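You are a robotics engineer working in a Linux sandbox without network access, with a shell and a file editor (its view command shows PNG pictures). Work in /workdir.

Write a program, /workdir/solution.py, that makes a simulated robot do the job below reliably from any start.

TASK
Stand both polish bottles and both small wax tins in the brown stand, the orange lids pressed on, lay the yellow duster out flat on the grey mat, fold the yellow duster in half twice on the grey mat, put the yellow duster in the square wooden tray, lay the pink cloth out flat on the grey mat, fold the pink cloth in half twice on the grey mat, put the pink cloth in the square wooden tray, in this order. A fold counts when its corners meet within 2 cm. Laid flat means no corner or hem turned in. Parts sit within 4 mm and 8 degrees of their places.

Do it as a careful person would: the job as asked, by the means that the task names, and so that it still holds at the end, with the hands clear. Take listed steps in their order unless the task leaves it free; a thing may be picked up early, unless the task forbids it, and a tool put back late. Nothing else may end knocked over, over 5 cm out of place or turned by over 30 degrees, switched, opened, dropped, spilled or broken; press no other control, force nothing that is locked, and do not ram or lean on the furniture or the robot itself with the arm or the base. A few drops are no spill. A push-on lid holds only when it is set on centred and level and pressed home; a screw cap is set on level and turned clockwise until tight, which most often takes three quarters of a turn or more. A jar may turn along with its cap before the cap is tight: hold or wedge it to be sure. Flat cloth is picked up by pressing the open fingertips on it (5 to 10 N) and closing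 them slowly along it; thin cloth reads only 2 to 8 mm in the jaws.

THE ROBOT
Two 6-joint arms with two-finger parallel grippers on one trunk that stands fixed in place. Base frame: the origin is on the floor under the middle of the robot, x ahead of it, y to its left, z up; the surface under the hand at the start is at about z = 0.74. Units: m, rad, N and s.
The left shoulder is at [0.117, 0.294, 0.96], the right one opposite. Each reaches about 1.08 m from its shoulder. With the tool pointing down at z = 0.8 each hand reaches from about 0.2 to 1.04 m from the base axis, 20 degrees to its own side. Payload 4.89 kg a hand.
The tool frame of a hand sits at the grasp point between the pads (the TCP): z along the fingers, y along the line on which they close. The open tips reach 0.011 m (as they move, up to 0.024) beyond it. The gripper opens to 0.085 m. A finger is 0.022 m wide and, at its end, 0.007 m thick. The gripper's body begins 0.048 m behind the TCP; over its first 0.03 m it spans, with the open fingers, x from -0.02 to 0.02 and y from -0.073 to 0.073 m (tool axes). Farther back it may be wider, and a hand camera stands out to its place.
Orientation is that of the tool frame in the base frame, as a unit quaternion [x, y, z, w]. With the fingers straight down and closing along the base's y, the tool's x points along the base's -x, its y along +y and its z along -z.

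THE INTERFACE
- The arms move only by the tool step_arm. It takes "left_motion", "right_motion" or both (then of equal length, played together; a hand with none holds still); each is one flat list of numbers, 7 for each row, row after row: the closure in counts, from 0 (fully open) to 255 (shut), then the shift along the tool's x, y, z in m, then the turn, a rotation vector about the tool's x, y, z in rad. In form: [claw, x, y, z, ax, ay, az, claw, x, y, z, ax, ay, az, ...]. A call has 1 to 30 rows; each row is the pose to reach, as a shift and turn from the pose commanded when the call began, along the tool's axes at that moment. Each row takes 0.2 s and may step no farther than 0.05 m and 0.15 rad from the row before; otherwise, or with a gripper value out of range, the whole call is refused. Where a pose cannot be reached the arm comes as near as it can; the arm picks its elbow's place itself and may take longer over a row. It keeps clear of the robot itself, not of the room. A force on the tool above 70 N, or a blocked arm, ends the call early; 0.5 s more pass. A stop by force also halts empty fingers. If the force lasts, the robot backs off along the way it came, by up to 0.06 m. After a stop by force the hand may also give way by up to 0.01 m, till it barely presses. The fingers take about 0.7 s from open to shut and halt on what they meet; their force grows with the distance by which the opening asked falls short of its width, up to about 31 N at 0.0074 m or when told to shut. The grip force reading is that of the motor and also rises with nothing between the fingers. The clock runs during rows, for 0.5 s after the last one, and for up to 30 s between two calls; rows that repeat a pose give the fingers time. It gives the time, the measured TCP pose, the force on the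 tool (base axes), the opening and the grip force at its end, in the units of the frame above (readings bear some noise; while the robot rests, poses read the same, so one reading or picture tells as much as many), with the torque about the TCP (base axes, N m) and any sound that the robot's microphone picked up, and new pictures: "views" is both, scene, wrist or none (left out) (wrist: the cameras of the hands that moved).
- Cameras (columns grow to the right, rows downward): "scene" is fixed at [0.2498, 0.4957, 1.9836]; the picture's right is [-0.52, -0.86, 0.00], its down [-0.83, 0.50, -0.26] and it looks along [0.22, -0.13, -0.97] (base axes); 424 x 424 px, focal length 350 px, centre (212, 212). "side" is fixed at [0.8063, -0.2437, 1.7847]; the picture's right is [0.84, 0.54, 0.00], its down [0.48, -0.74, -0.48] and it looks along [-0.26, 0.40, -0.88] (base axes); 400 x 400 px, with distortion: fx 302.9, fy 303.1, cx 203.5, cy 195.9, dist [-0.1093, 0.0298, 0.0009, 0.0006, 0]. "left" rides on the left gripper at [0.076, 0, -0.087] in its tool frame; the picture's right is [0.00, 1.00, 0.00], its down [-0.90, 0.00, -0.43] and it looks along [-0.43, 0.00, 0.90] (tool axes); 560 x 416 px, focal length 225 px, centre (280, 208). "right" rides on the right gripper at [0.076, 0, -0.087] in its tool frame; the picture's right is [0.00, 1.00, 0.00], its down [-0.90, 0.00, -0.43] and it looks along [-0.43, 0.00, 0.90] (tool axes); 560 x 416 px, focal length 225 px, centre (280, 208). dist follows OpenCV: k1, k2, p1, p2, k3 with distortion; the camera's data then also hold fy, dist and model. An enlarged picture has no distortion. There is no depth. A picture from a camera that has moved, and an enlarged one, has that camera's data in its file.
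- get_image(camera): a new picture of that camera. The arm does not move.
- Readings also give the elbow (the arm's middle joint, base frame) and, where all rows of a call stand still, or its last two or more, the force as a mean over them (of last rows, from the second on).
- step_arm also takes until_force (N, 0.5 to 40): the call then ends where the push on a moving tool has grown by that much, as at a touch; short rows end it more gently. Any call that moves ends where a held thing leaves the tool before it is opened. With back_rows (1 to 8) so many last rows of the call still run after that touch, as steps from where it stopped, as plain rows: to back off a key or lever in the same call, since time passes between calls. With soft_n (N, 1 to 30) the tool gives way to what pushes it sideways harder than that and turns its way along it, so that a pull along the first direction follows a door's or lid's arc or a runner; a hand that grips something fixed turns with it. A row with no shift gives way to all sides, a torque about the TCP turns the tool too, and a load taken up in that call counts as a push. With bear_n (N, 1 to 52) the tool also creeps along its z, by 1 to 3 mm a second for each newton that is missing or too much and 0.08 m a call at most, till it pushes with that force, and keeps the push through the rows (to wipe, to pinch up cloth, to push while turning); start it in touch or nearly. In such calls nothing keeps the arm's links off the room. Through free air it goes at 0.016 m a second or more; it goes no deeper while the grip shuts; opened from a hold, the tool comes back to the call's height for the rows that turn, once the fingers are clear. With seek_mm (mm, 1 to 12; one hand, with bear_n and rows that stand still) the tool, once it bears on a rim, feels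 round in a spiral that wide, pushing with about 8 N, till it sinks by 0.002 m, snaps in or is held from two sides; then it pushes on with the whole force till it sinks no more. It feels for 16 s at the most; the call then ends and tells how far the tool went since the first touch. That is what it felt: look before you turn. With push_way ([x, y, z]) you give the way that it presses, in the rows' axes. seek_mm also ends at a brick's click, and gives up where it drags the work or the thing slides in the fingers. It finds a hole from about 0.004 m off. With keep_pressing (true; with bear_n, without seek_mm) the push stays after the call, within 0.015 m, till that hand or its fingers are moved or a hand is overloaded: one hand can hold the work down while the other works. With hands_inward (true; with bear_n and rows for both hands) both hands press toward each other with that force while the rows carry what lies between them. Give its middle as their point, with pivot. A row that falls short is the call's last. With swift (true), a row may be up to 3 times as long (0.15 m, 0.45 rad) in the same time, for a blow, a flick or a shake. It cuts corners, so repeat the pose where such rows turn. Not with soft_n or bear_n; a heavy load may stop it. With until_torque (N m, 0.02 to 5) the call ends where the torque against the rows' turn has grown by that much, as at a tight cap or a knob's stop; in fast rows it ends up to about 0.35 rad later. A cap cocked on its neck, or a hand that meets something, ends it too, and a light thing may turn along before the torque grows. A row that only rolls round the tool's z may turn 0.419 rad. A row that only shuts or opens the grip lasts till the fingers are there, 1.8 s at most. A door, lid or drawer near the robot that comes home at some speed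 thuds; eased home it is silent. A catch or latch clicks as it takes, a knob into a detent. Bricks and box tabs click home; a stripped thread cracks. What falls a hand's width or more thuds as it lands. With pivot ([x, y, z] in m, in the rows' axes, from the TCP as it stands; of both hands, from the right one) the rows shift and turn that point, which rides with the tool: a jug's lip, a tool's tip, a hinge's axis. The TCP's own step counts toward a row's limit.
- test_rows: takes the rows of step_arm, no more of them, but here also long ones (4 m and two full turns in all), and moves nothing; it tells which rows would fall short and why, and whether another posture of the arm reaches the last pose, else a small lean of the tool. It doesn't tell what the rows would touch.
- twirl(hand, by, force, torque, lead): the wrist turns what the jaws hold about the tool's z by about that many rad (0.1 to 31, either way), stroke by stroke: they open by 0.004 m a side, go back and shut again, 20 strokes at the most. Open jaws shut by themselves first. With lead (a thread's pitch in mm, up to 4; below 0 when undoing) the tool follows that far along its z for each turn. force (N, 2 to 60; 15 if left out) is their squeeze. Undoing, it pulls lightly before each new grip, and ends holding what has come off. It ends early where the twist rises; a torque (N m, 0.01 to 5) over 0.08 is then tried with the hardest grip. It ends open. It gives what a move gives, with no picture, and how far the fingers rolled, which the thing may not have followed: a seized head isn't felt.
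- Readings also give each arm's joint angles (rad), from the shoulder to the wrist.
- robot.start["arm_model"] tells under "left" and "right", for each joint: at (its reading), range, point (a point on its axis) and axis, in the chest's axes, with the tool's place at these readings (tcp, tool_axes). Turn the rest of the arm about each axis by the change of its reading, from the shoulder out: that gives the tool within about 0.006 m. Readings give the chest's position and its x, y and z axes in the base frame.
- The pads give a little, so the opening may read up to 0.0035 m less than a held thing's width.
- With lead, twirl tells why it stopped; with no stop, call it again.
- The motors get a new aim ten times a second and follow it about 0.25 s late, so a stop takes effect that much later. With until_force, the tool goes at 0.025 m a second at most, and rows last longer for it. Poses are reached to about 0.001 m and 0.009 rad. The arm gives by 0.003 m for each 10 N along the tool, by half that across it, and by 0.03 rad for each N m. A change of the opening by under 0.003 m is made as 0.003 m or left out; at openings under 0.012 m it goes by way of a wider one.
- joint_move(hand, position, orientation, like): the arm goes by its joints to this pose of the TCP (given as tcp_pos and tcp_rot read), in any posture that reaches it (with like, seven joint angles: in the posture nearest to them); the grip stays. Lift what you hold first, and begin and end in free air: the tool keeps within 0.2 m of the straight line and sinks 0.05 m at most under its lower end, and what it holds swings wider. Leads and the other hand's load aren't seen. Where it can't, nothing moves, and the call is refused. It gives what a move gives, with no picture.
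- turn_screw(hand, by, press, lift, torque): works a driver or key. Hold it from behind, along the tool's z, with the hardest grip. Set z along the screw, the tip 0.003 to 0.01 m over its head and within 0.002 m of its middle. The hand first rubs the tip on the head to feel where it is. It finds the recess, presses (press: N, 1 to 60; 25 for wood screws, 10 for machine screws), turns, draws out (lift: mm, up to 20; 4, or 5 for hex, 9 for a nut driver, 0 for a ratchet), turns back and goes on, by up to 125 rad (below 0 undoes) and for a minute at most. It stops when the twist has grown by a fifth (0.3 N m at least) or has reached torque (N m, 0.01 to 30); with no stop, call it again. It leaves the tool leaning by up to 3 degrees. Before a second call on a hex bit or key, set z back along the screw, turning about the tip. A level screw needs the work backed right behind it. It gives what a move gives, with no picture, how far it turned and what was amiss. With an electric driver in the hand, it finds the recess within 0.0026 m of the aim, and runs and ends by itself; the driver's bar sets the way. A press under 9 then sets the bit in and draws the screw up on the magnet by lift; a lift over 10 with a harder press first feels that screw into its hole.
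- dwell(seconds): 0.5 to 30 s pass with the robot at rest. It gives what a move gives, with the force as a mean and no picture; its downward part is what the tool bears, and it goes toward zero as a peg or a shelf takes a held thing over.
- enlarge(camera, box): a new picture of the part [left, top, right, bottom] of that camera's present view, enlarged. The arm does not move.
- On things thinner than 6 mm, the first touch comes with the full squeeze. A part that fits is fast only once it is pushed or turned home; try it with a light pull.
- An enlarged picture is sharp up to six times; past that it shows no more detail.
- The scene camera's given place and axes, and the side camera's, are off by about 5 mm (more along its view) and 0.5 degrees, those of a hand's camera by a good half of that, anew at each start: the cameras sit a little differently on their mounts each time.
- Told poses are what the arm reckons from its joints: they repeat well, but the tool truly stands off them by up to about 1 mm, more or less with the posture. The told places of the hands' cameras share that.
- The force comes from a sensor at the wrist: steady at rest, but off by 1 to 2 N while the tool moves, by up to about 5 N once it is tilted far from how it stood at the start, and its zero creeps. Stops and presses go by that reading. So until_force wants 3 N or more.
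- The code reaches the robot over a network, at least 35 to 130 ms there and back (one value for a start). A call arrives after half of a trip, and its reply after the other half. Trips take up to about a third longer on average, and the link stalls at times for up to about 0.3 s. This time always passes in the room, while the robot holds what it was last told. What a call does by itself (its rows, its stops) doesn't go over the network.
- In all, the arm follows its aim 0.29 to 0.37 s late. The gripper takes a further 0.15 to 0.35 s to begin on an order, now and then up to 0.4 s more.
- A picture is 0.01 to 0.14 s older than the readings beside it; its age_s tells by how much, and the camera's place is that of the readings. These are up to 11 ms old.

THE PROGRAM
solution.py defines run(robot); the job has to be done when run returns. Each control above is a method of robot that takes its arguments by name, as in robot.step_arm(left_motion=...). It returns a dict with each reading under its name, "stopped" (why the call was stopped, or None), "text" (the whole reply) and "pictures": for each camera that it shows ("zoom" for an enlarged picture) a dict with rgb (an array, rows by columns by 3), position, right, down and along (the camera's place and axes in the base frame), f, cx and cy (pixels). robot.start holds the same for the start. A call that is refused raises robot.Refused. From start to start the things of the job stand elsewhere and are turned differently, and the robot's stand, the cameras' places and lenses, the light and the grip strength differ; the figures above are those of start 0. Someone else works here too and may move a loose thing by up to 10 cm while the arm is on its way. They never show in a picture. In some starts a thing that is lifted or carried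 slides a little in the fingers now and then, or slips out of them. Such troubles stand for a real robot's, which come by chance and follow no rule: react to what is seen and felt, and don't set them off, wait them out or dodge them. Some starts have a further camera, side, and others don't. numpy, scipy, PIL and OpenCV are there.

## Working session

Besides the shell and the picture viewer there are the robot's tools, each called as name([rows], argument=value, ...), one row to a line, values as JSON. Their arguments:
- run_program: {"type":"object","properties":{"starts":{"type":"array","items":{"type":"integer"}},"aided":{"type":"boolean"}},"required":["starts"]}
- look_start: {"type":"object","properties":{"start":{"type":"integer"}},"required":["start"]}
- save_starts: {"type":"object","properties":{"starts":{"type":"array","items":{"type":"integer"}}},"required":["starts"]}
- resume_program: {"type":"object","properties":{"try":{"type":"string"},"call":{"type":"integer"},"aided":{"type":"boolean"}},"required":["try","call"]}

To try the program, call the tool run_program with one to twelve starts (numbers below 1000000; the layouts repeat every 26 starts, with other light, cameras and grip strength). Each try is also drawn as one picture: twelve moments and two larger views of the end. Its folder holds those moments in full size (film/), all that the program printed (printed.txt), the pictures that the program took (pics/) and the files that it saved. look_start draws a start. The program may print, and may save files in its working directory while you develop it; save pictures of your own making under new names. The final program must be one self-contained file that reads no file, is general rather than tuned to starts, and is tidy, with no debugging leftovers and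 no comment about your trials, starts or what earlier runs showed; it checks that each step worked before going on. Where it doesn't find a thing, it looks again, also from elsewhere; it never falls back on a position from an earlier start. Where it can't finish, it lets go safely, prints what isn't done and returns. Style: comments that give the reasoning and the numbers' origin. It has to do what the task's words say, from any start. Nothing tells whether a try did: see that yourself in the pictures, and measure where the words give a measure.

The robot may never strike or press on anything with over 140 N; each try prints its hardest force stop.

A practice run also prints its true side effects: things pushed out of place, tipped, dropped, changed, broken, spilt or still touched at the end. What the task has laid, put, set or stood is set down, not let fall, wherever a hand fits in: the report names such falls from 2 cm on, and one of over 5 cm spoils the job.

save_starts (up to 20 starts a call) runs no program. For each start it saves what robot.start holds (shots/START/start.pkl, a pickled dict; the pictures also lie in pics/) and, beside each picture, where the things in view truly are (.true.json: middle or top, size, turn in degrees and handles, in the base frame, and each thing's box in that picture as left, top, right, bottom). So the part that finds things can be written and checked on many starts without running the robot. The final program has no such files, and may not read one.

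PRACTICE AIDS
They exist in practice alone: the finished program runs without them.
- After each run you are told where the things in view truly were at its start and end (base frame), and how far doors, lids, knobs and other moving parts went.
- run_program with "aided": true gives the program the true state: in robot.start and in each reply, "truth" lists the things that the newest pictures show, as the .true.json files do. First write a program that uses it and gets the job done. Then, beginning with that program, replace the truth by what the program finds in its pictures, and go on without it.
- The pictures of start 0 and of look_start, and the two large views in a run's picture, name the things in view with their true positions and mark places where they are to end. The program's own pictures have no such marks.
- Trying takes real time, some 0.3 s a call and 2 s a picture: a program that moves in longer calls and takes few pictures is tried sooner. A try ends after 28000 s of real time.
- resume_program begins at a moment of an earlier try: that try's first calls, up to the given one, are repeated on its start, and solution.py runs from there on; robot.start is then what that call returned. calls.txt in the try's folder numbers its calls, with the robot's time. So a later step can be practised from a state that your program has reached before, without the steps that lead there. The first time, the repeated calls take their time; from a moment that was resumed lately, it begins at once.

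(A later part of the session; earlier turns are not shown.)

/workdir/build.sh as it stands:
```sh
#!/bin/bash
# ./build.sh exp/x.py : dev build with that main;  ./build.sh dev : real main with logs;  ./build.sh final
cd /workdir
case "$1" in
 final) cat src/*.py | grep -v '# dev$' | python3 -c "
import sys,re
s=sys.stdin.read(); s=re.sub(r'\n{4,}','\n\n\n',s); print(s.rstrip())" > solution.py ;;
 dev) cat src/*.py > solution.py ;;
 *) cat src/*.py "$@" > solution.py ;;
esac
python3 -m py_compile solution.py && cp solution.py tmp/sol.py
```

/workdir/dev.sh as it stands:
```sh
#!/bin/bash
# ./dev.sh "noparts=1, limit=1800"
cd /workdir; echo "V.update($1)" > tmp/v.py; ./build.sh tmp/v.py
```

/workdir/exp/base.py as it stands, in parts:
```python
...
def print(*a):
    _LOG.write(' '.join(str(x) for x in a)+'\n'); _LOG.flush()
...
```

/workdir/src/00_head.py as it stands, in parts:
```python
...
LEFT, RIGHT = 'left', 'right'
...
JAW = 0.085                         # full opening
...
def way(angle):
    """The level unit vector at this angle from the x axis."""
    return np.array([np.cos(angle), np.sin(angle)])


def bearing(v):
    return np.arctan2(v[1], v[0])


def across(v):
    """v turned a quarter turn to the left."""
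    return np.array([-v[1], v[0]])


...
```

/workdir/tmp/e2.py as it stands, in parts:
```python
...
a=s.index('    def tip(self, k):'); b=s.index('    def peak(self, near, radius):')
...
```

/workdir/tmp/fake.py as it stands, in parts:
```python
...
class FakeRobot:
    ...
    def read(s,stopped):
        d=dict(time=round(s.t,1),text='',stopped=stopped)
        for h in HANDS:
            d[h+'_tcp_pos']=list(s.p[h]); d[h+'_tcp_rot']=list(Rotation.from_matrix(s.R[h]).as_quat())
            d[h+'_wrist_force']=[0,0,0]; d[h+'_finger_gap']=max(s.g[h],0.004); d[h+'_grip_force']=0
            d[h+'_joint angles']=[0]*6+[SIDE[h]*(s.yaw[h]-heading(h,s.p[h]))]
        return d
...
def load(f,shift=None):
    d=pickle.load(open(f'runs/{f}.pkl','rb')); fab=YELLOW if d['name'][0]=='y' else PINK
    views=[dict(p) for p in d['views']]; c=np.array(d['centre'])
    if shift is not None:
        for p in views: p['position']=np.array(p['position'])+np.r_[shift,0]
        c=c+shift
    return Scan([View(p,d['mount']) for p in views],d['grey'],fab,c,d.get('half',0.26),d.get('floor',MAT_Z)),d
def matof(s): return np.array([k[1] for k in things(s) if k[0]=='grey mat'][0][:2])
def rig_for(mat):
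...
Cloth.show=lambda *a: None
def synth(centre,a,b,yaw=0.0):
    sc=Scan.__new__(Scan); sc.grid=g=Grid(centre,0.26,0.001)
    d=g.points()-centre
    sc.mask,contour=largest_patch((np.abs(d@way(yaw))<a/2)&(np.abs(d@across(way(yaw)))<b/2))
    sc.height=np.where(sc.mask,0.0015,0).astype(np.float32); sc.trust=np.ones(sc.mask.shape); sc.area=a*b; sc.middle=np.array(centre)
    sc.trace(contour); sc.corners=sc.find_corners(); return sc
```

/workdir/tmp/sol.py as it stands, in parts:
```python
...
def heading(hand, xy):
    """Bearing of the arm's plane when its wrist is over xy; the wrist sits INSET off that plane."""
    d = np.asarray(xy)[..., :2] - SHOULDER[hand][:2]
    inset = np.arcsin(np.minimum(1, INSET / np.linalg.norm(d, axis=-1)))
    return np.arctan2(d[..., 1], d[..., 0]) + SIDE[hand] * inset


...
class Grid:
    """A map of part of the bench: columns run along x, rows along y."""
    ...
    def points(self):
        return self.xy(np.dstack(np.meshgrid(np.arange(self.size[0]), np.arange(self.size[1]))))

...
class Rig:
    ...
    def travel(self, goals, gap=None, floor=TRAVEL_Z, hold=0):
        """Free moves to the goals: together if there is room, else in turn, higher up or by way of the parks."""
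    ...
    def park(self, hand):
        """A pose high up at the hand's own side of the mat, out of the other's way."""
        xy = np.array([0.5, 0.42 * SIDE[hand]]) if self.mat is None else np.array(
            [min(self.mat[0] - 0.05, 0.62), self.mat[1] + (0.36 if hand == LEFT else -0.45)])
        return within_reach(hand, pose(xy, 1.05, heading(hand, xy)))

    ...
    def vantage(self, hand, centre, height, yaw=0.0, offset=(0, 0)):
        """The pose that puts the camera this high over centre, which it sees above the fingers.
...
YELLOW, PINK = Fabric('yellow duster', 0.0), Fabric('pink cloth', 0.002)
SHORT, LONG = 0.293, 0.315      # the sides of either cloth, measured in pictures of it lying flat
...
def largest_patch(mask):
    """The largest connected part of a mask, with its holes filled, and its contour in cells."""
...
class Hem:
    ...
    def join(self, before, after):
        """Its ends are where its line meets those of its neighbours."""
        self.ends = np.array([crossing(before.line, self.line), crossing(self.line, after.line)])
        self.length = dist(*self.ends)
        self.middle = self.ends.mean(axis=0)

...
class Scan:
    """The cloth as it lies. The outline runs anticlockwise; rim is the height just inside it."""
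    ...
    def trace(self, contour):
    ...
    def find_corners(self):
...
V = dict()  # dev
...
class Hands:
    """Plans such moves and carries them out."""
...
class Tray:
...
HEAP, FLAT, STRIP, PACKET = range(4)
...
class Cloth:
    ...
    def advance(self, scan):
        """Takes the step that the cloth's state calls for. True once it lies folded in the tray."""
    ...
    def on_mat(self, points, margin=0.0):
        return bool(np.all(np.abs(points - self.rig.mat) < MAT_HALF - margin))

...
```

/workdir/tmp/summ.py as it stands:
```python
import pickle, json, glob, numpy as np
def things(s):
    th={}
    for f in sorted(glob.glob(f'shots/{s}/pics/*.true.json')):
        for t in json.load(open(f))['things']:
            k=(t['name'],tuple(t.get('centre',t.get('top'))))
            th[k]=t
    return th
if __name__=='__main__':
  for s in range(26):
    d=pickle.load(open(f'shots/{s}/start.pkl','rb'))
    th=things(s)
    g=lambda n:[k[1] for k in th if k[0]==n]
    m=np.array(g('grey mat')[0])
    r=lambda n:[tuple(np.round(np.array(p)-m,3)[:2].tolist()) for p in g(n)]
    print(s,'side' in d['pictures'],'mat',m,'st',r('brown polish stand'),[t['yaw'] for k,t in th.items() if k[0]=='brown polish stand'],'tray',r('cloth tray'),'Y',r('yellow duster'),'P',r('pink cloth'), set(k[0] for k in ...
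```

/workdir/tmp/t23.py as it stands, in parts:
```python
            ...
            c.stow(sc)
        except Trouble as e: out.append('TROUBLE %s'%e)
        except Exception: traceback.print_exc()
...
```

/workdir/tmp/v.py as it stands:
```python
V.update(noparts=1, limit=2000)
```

```bash
cd /workdir; export PYTHONPATH=$PYTHONPATH:tmp; ./dev.sh "noparts=1, limit=3900"; python3 - <<'E'
import re
s=open('tmp/fake.py').read()
s=s[:s.index('def synth')]+'''def synth(centre,a,b,yaw=0.0,curls=(0,0,0,0)):
    from types import SimpleNamespace as NS
    sc=Scan.__new__(Scan); sc.grid=g=Grid(centre,0.26,0.001); sc.fabric=YELLOW
    d=g.points()-centre
    sc.mask,contour=largest_patch((np.abs(d@way(yaw))<a/2)&(np.abs(d@across(way(yaw)))<b/2))
    sc.height=np.where(sc.mask,0.0015,0).astype(np.float32); sc.trust=np.ones(sc.mask.shape); sc.area=a*b; sc.middle=np.array(centre)
    sc.trace(contour); sc.corners=sc.find_corners()
    sc.__dict__['tips']=[NS(xy=h.ends[0],curl=c,short=0.001,turned_in=False,height=c) for h,c in zip(sc.hems,curls)]
    return sc
'''
open('tmp/fake.py','w').write(s)
E
cat > tmp/t40.py <<'E'
from fake import *
import traceback
out=[]
sol.note=lambda *a: out.append(' '.join(map(str,a))) if not str(a[0]).startswith((' ',)) else None
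Hands.peek=lambda *a: None
cv2.imwrite=lambda *a: None
V['tag']='x'
for s in map(int,sys.argv[1:]):
    mat=matof(s); print('==',s,mat)
    for rep in range(2):
        rig=rig_for(mat); tray=Tray(rig); tray.middle,tray.along=mat+[0.2-0.04*rep,-0.43],way(1.48+0.18*rep)
        tray.find=lambda: rig.travel({LEFT: rig.park(LEFT), RIGHT: rig.vantage(RIGHT, tray.middle, 0.42, heading(RIGHT, tray.middle))}, JAW, hold=2)
        rig.truth=[]
        h=Hands(rig); h.chance=np.random.default_rng(s); rg=np.random.default_rng(s+rep*100)
        c=Cloth(rig,h,tray,PINK); out.clear(); T=time.time(); c.place=c.site
        curls=rg.choice([0.003,0.003,0.014],4)
        try:
            for k in range(12):
                n=len(c.open_sides)
                if n==0: sc=synth(c.place,0.292,0.313,0.05+rep*np.pi/2,curls)
                elif n==1: sc=synth(c.place,0.157,0.293,bearing(c.open_sides[0]))
                else: sc=synth(c.place,0.156,0.146,bearing(c.open_sides[0]))
                if n: out.append('%s'%c.on_mat(sc.outline))
                if c.advance(sc): out.append('DONE'); break
        except Trouble as e: out.append('TROUBLE %s'%e)
        except Exception: traceback.print_exc()
        print('  ',' | '.join(re.sub(r'\[array.*','',x.strip()).replace(' ','')[:70] for x in out),'%.1fs'%(time.time()-T),flush=True)
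E
(python3 tmp/t40.py 0 1 2 3 4 5 6 > tmp/o1.txt 2>&1 &  python3 tmp/t40.py 7 8 19 23 10 11 12 > tmp/o2.txt 2>&1; wait); cat tmp/o1.txt tmp/o2.txt
```

```text
== 0 [0.605 0.405]
   FOLD1tip1.1curls[14,3,3,3]upper[14,3][-0.-1.]-0.05 | True | SHIFT['left'][0.05-0.093]3.14 | True | FOLD2tip1.1excess0.0[-1.0.]-0.0 | True | SHIFT['left'][0.3430.095]1.49 | True | ALIGN | True | STOW | False | DONE 12.6s
   FOLD1tip1.1curls[14,14,3,3]upper[14,3][-0.-1.]-1.62 | True | SHIFT['left'][0.05-0.093]3.14 | True | FOLD2tip1.1excess0.0[-1.0.]-0.0 | True | SHIFT['left'][0.2790.095]1.67 | True | ALIGN | True | STOW | False | DONE 15.4s
== 1 [0.755 0.205]
   FOLD1tip1.1curls[3,3,14,14]upper[3,3][-0.-1.]-0.05 | True | FOLD2tip1.1excess0.0[-1.0.]-0.0 | True | SHIFT['left'][0.3830.095]1.49 | True | ALIGN | True | STOW | False | DONE 5.8s
   FOLD1tip1.1curls[3,14,14,3]upper[3,3][0.1.]-1.62 | True | FOLD2tip1.1excess0.0[-1.0.]-0.0 | True | SHIFT['left'][0.2940.095]1.67 | True | ALIGN | True | STOW | False | DONE 5.3s
== 2 [0.555 0.505]
   FOLD1tip1.1curls[14,3,3,3]upper[3,3][-1.0.]1.52 | True | FOLD2tip0.85excess0.0[-0.-1.]0.0 | True | SHIFT['left'][0.2150.123]-0.1 | True | ALIGN | True | STOW | False | DONE 5.7s
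   FOLD1tip1.1curls[3,3,3,3]upper[3,3][-1.0.]-0.05 | True | FOLD2tip0.85excess0.0[-0.-1.]0.0 | True | SHIFT['left'][0.1510.123]0.08 | True | ALIGN | True | STOW | False | DONE 7.0s
== 3 [0.605 0.355]
   FOLD1tip1.1curls[14,3,3,3]upper[14,3][-0.-1.]-0.05 | True | SHIFT['right'][0.05-0.093]3.14 | True | FOLD2tip1.1excess0.0[-0.-1.]1.57 | True | SHIFT['left'][0.2150.123]-0.08 | True | ALIGN | True | STOW | False | DONE 14.0s
   FOLD1tip1.1curls[3,3,3,3]upper[3,3][-0.-1.]-1.62 | True | FOLD2tip1.1excess0.0[-0.-1.]1.57 | True | SHIFT['left'][0.1510.123]0.1 | True | ALIGN | True | STOW | False | DONE 8.5s
== 4 [0.855 0.005]
   FOLD1tip1.1curls[14,14,14,3]upper[14,3][0.1.]-0.05 | True | FOLD2tip1.1excess0.0[-1.0.]-0.0 | True | SHIFT['right'][0.383-0.04]1.49 | True | ALIGN | True | STOW | False | DONE 6.7s
   FOLD1tip1.1curls[14,14,3,14]upper[14,3][-0.-1.]-1.62 | True | SHIFT['left'][0.004-0.045]-3.14 | True | FOLD2tip1.1excess0.0[-1.0.]-0.0 | False | SHIFT['right'][0.296-0.04]1.67 | True | ALIGN | True | STOW | False | DONE 10.7s
== 5 [0.655 0.405]
   FOLD1tip1.1curls[14,14,3,14]upper[3,14][-0.710.71]0.73 | True | SHIFT['left'][-0.045-0.099]2.36 | True | FOLD2tip1.1excess0.0[-1.0.]-0.0 | True | SHIFT['left'][0.3430.095]1.49 | True | ALIGN | True | STOW | False | DONE 12.8s
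   FOLD1tip1.1curls[3,3,14,14]upper[3,14][-0.-1.]-1.62 | True | FOLD2tip1.1excess0.0[-1.0.]-0.0 | True | SHIFT['left'][0.2790.095]1.67 | True | ALIGN | True | STOW | False | DONE 9.1s
== 6 [0.705 0.405]
   FOLD1tip1.1curls[3,3,3,3]upper[3,3][-0.-1.]-0.05 | True | FOLD2tip1.1excess0.0[-1.0.]-0.0 | True | SHIFT['left'][0.3430.095]1.49 | True | ALIGN | True | STOW | False | DONE 5.8s
   FOLD1tip1.1curls[3,14,3,3]upper[14,3][-0.-1.]-1.62 | True | SHIFT['left'][0.-0.093]3.14 | True | FOLD2tip1.1excess0.0[-1.0.]-0.0 | True | SHIFT['left'][0.2790.095]1.67 | True | ALIGN | True | STOW | False | DONE 15.3s
== 7 [0.655 0.005]
   FOLD1tip1.1curls[14,3,14,14]upper[14,3][-0.-1.]-0.05 | True | FOLD2tip1.1excess0.0[0.1.]1.57 | True | SHIFT['left'][0.315-0.148]3.06 | True | ALIGN | True | STOW | False | DONE 7.6s
   FOLD1tip1.1curls[3,3,14,3]upper[3,3][-0.-1.]1.52 | True | FOLD2tip1.1excess0.0[-1.0.]-0.0 | True | SHIFT['left'][0.229-0.04]1.67 | True | ALIGN | True | STOW | False | DONE 7.4s
== 8 [0.655 0.455]
   FOLD1tip1.1curls[14,3,3,14]upper[14,3][-0.-1.]-0.05 | True | SHIFT['left'][0.05-0.093]3.14 | True | FOLD2tip1.1excess0.0[-1.0.]-0.0 | True | SHIFT['left'][0.3430.095]1.49 | True | ALIGN | True | STOW | False | DONE 13.6s
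   FOLD1tip1.1curls[3,14,14,3]upper[3,3][-1.0.]-0.05 | True | FOLD2tip1.1excess0.0[-0.-1.]0.0 | True | SHIFT['left'][0.2010.123]0.08 | True | ALIGN | True | STOW | False | DONE 6.6s
== 19 [0.505 0.355]
   FOLD1tip1.1curls[3,3,3,14]upper[3,14][-1.0.]1.52 | True | FOLD2tip1.1excess0.0[0.1.]0.0 | True | SHIFT['left'][0.115-0.046]3.04 | True | ALIGN | True | STOW | False | DONE 5.5s
   FOLD1tip1.1curls[3,14,3,14]upper[3,14][-1.0.]-0.05 | True | FOLD2tip1.1excess0.0[-0.-1.]0.0 | True | SHIFT['right'][0.0510.123]0.08 | True | ALIGN | True | STOW | False | DONE 7.1s
== 23 [0.705 0.055]
   FOLD1tip1.1curls[3,14,3,3]upper[3,3][0.1.]-0.05 | True | FOLD2tip1.1excess0.0[-1.0.]-0.0 | True | SHIFT['left'][0.3430.01]1.49 | True | ALIGN | True | STOW | False | DONE 7.4s
   FOLD1tip1.1curls[3,14,3,3]upper[3,3][-0.-1.]1.52 | True | FOLD2tip1.1excess0.0[-1.0.]-0.0 | True | SHIFT['right'][0.2790.01]1.67 | True | ALIGN | True | STOW | False | DONE 6.6s
== 10 [0.555 0.455]
   FOLD1tip1.1curls[14,14,3,3]upper[3,3][-1.0.]1.52 | True | FOLD2tip1.1excess0.0[-0.-1.]0.0 | True | SHIFT['left'][0.2650.123]-0.1 | True | ALIGN | True | STOW | False | DONE 3.7s
   FOLD1tip1.1curls[3,14,3,3]upper[3,3][-1.0.]-0.05 | True | FOLD2tip1.1excess0.0[-0.-1.]0.0 | True | SHIFT['left'][0.2010.123]0.08 | True | ALIGN | True | STOW | False | DONE 6.6s
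== 11 [0.555 0.405]
   FOLD1tip1.1curls[3,3,14,3]upper[14,3][-1.0.]1.52 | True | FOLD2tip1.1excess0.0[-0.-1.]0.0 | True | SHIFT['left'][0.2650.123]-0.1 | True | ALIGN | True | STOW | False | DONE 4.8s
   FOLD1tip1.1curls[3,3,14,3]upper[3,3][-1.0.]-0.05 | True | FOLD2tip1.1excess0.0[0.1.]0.0 | True | SHIFT['left'][0.051-0.046]-3.06 | True | ALIGN | True | STOW | False | DONE 7.0s
== 12 [0.555 0.405]
   FOLD1tip1.1curls[3,3,14,14]upper[14,14][-1.0.]1.52 | True | FOLD2tip1.1excess0.0[0.1.]0.0 | True | SHIFT['left'][0.115-0.046]3.04 | True | ALIGN | True | STOW | False | DONE 4.3s
   FOLD1tip1.1curls[3,3,14,14]upper[3,14][-1.0.]-0.05 | True | FOLD2tip1.1excess0.0[-0.-1.]0.0 | True | SHIFT['left'][0.2010.123]0.08 | True | ALIGN | True | STOW | False | DONE 7.3s
```

```bash
cd /workdir; export PYTHONPATH=$PYTHONPATH:tmp; cat > tmp/t41.py <<'E'
from fake import *
import traceback,random
out=[]
sol.note=lambda *a: out.append(' '.join(map(str,a))) if not str(a[0]).startswith((' ',)) or 'misfit' in a[0] else None
Hands.peek=lambda *a: None
cv2.imwrite=lambda *a: None
V['tag']='x'
fs=sorted(glob.glob('runs/072_*/scan_*.pkl')); random.seed(int(sys.argv[1])); random.shuffle(fs)
T0=time.time(); seen={}
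for f in fs:
    if time.time()-T0>100: break
    d=pickle.load(open(f,'rb'))
    key=d['stage']
    if seen.get(key,0)>=5: continue
    seen[key]=seen.get(key,0)+1
    sc,d=load(f[5:-4]); mat=d['mat']
    rig=rig_for(mat); tray=Tray(rig); tray.middle,tray.along=mat+[0.18,-0.415],way(1.55)
    tray.find=lambda: rig.travel({LEFT: rig.park(LEFT), RIGHT: rig.vantage(RIGHT, tray.middle, 0.42, heading(RIGHT, tray.middle))}, JAW, hold=2)
    rig.truth=[]
    h=Hands(rig); c=Cloth(rig,h,tray,sc.fabric); out.clear(); c.place=sc.middle; c.stage=d['stage']
    a=sc.area/(SHORT*LONG)
    if d['stage']>=FLAT and d['open_side'] is not None:
        o=np.array(d['open_side']); c.open_sides=[o] if a>0.35 else [across(o),o]
        c.curls=[(o+across(o),0.003),(o-across(o),0.003)]
    try: r=c.advance(sc)
    except Trouble as e: out.append('TROUBLE %s'%e)
    except Exception: traceback.print_exc()
    print(f[5:-4],d['stage'],'%.2f'%a,' | '.join(x[:90] for x in out),flush=True)
E
(python3 tmp/t41.py 0 > tmp/o1.txt 2>&1 &  python3 tmp/t41.py 1 > tmp/o2.txt 2>&1; wait); cat tmp/o1.txt tmp/o2.txt
```

```text
072_start176/scan_p06 0 1.00 IRON 0.015 -28 ['left']
072_start167/scan_y07 0 0.31 PAIR 0.16 False 0.14 [-1.  0.] plain 0.43
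072_start159/scan_p01 0 0.22 ONE ['left'] [0. 1.] 0.05 -1.6 False
072_start183/scan_y07 1 0.50 FOLD2 tip 1.1 excess 0.0 [-1.  0.] 0.02 [array([-0.  , -0.35]), array([0.  , 0.35])]
072_start174/scan_y12 0 0.27 ONE ['left'] [0. 1.] 0.042 -2.3 False
072_start160/scan_y11 3 0.25   misfit [-2.4, 0.9, -1.6, -3.9, -1.1, 0.1, 4.0] 15.4 | SHIFT ['right'] [0.03  0.099] -0.04
072_start160/scan_y10 2 0.26   misfit [4.5, 0.8, -8.5, -3.8, -1.6, -1.1, 4.5] 18.4 | SHIFT ['right'] [ 0.28  -0.106] 2.36
072_start167/scan_y17 0 0.99 FOLD1 tip 1.1 curls [6, 5, 12, 15] upper [12, 15] [-1.  0.] 1.58 [array([ 0., -0.]), array
072_start166/scan_y15 2 0.25   misfit [6.5, 3.6, -10.5, -6.6, -4.4, 13.1, 3.0] 23.3 | SHIFT ['left'] [0.129 0.107] 1.48
072_start179/scan_y08 3 0.25   misfit [-2.9, 1.0, -1.1, -4.0, -1.1, 1.7, 2.3] 14.5 | SHIFT ['right'] [-0.009  0.092] -0.02
072_start159/scan_y07 3 0.25   misfit [0.4, -1.6, -4.4, -1.4, -1.5, 2.4, 0.3] 12.5 | SHIFT ['left'] [0.033 0.125] -0.09
072_start176/scan_y09 2 0.25   misfit [-1.4, -2.0, -2.6, -1.0, -1.4, -3.3, 3.6] 14.4 | SHIFT ['left'] [0.321 0.096] -0.05
072_start161/scan_y20 2 0.50 FOLD2 tip 1.1 excess 0.0 [-1.  0.] 0.0 [array([ 0.  , -0.35]), array([-0.  ,  0.24])]
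072_start159/scan_p06 2 0.26   misfit [4.0, -1.3, -8.0, -1.7, -1.8, -1.2, 2.6] 16.0 | SHIFT ['left'] [0.209 0.096] -0.05
072_start174/scan_y10 1 0.50 FOLD2 tip 1.1 excess 0.0 [-0. -1.] 0.77 [array([ 0.25, -0.25]), array([-0.25,  0.25])]
072_start175/scan_y12 1 0.50 FOLD2 tip 1.1 excess 0.0 [-0.71  0.71] -0.78 [array([-0.  , -0.35]), array([0.  , 0.35])]
072_start176/scan_y07 1 0.51 SHIFT ['left'] [ 0.001 -0.101] -0.78
072_start161/scan_y06 1 0.51 SHIFT ['left'] [-0.  -0.1] -0.78
072_start183/scan_y12 3 0.24   misfit [-1.2, -11.2, -2.8, 8.2, -1.6, 7.8, 8.6] 29.8 | SHIFT ['left'] [0.002 0.128] 0.07
072_start175/scan_y14 3 0.24   misfit [4.0, 1.9, -8.0, -4.9, -2.2, -2.1, 2.9] 17.7 | SHIFT ['left'] [-0.016  0.116] 0.06
072_start158/scan_y15 0 0.47 PAIR 0.52 False 0.25 [1. 0.] plain 0.39
072_start175/scan_y11 0 0.99 DRAG [0.027 0.065] 0.01
072_start163/scan_y11 3 0.23   misfit [3.2, -9.7, -7.2, 6.7, -0.2, 1.7, 5.2] 26.0 | SHIFT ['right'] [0.014 0.106] -0.12
072_start176/scan_y01 0 0.18 ONE ['left'] [0. 1.] 0.042 -2.5 False
072_start163/scan_y08 2 0.24   misfit [3.5, -7.0, -7.5, 4.0, 2.7, -7.1, 1.0] 20.3 | SHIFT ['left'] [ 0.299 -0.026] 2.41
072_start174/scan_y01 0 0.16 ONE ['left'] [0. 1.] 0.05 -1.6 False
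072_start166/scan_y03 0 0.27 ONE ['left'] [0. 1.] 0.042 -2.6 False
072_start175/scan_y13 2 0.24   misfit [1.3, 1.5, -5.3, -4.5, -4.1, -6.1, 0.6] 14.0 | SHIFT ['left'] [0.106 0.007] 3.05
072_start174/scan_y10 1 0.50 FOLD2 tip 1.1 excess 0.0 [-0. -1.] 0.77 [array([ 0.25, -0.25]), array([-0.25,  0.25])]
072_start163/scan_y07 1 0.51 FOLD2 tip 1.1 excess 0.0 [-1.  0.] -0.01 [array([-0.  , -0.35]), array([0.  , 0.35])]
072_start158/scan_y10 2 0.51 FOLD2 tip 0.85 excess 0.0 [-1.  0.] -0.04 [array([ 0.01, -0.35]), array([-0.  ,  0.35])]
072_start158/scan_y11 2 0.26   misfit [-1.0, 5.3, -3.0, -8.3, -2.2, 3.3, 2.0] 18.0 | SHIFT ['left'] [0.195 0.018] 1.59
072_start176/scan_y11 3 0.25   misfit [-0.6, -1.3, -3.4, -1.7, -2.1, -1.5, 1.5] 12.7
072_start161/scan_y18 2 0.50 FOLD2 tip 1.1 excess 0.0 [-1.  0.] 0.0 [array([ 0.  , -0.35]), array([-0.  ,  0.24])]
072_start175/scan_y05 1 0.50 FOLD2 tip 1.1 excess 0.0 [-0.71  0.71] -0.8 [array([ 0.  , -0.35]), array([-0.  ,  0.35])]
072_start160/scan_y09 1 0.50 FOLD2 tip 1.1 excess 0.0 [-1.  0.] -0.0 [array([-0.  , -0.35]), array([0.  , 0.35])]
072_start183/scan_y12 3 0.24   misfit [-1.2, -11.2, -2.8, 8.2, -1.6, 7.8, 8.6] 29.8 | SHIFT ['left'] [0.002 0.128] 0.07
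072_start183/scan_y10 3 0.25   misfit [-1.6, 1.5, -2.4, -4.5, 3.4, 5.3, 5.6] 19.5 | SHIFT ['left'] [0.001 0.117] 0.03
072_start163/scan_y12 3 0.24   misfit [2.9, -6.8, -6.9, 3.8, -1.2, -0.7, 8.0] 24.1 | TAKEOUT | ONE ['right'] [0. 1.] 0.048 -0.9 False | TROUBLE a pinch caught too little or too much
072_start161/scan_y06 1 0.51 SHIFT ['left'] [-0.  -0.1] -0.78
```

```bash
cd /workdir; ./dev.sh "noparts=1, limit=4100"; cp -r src old/src_2225
```

```text
(no output)
```

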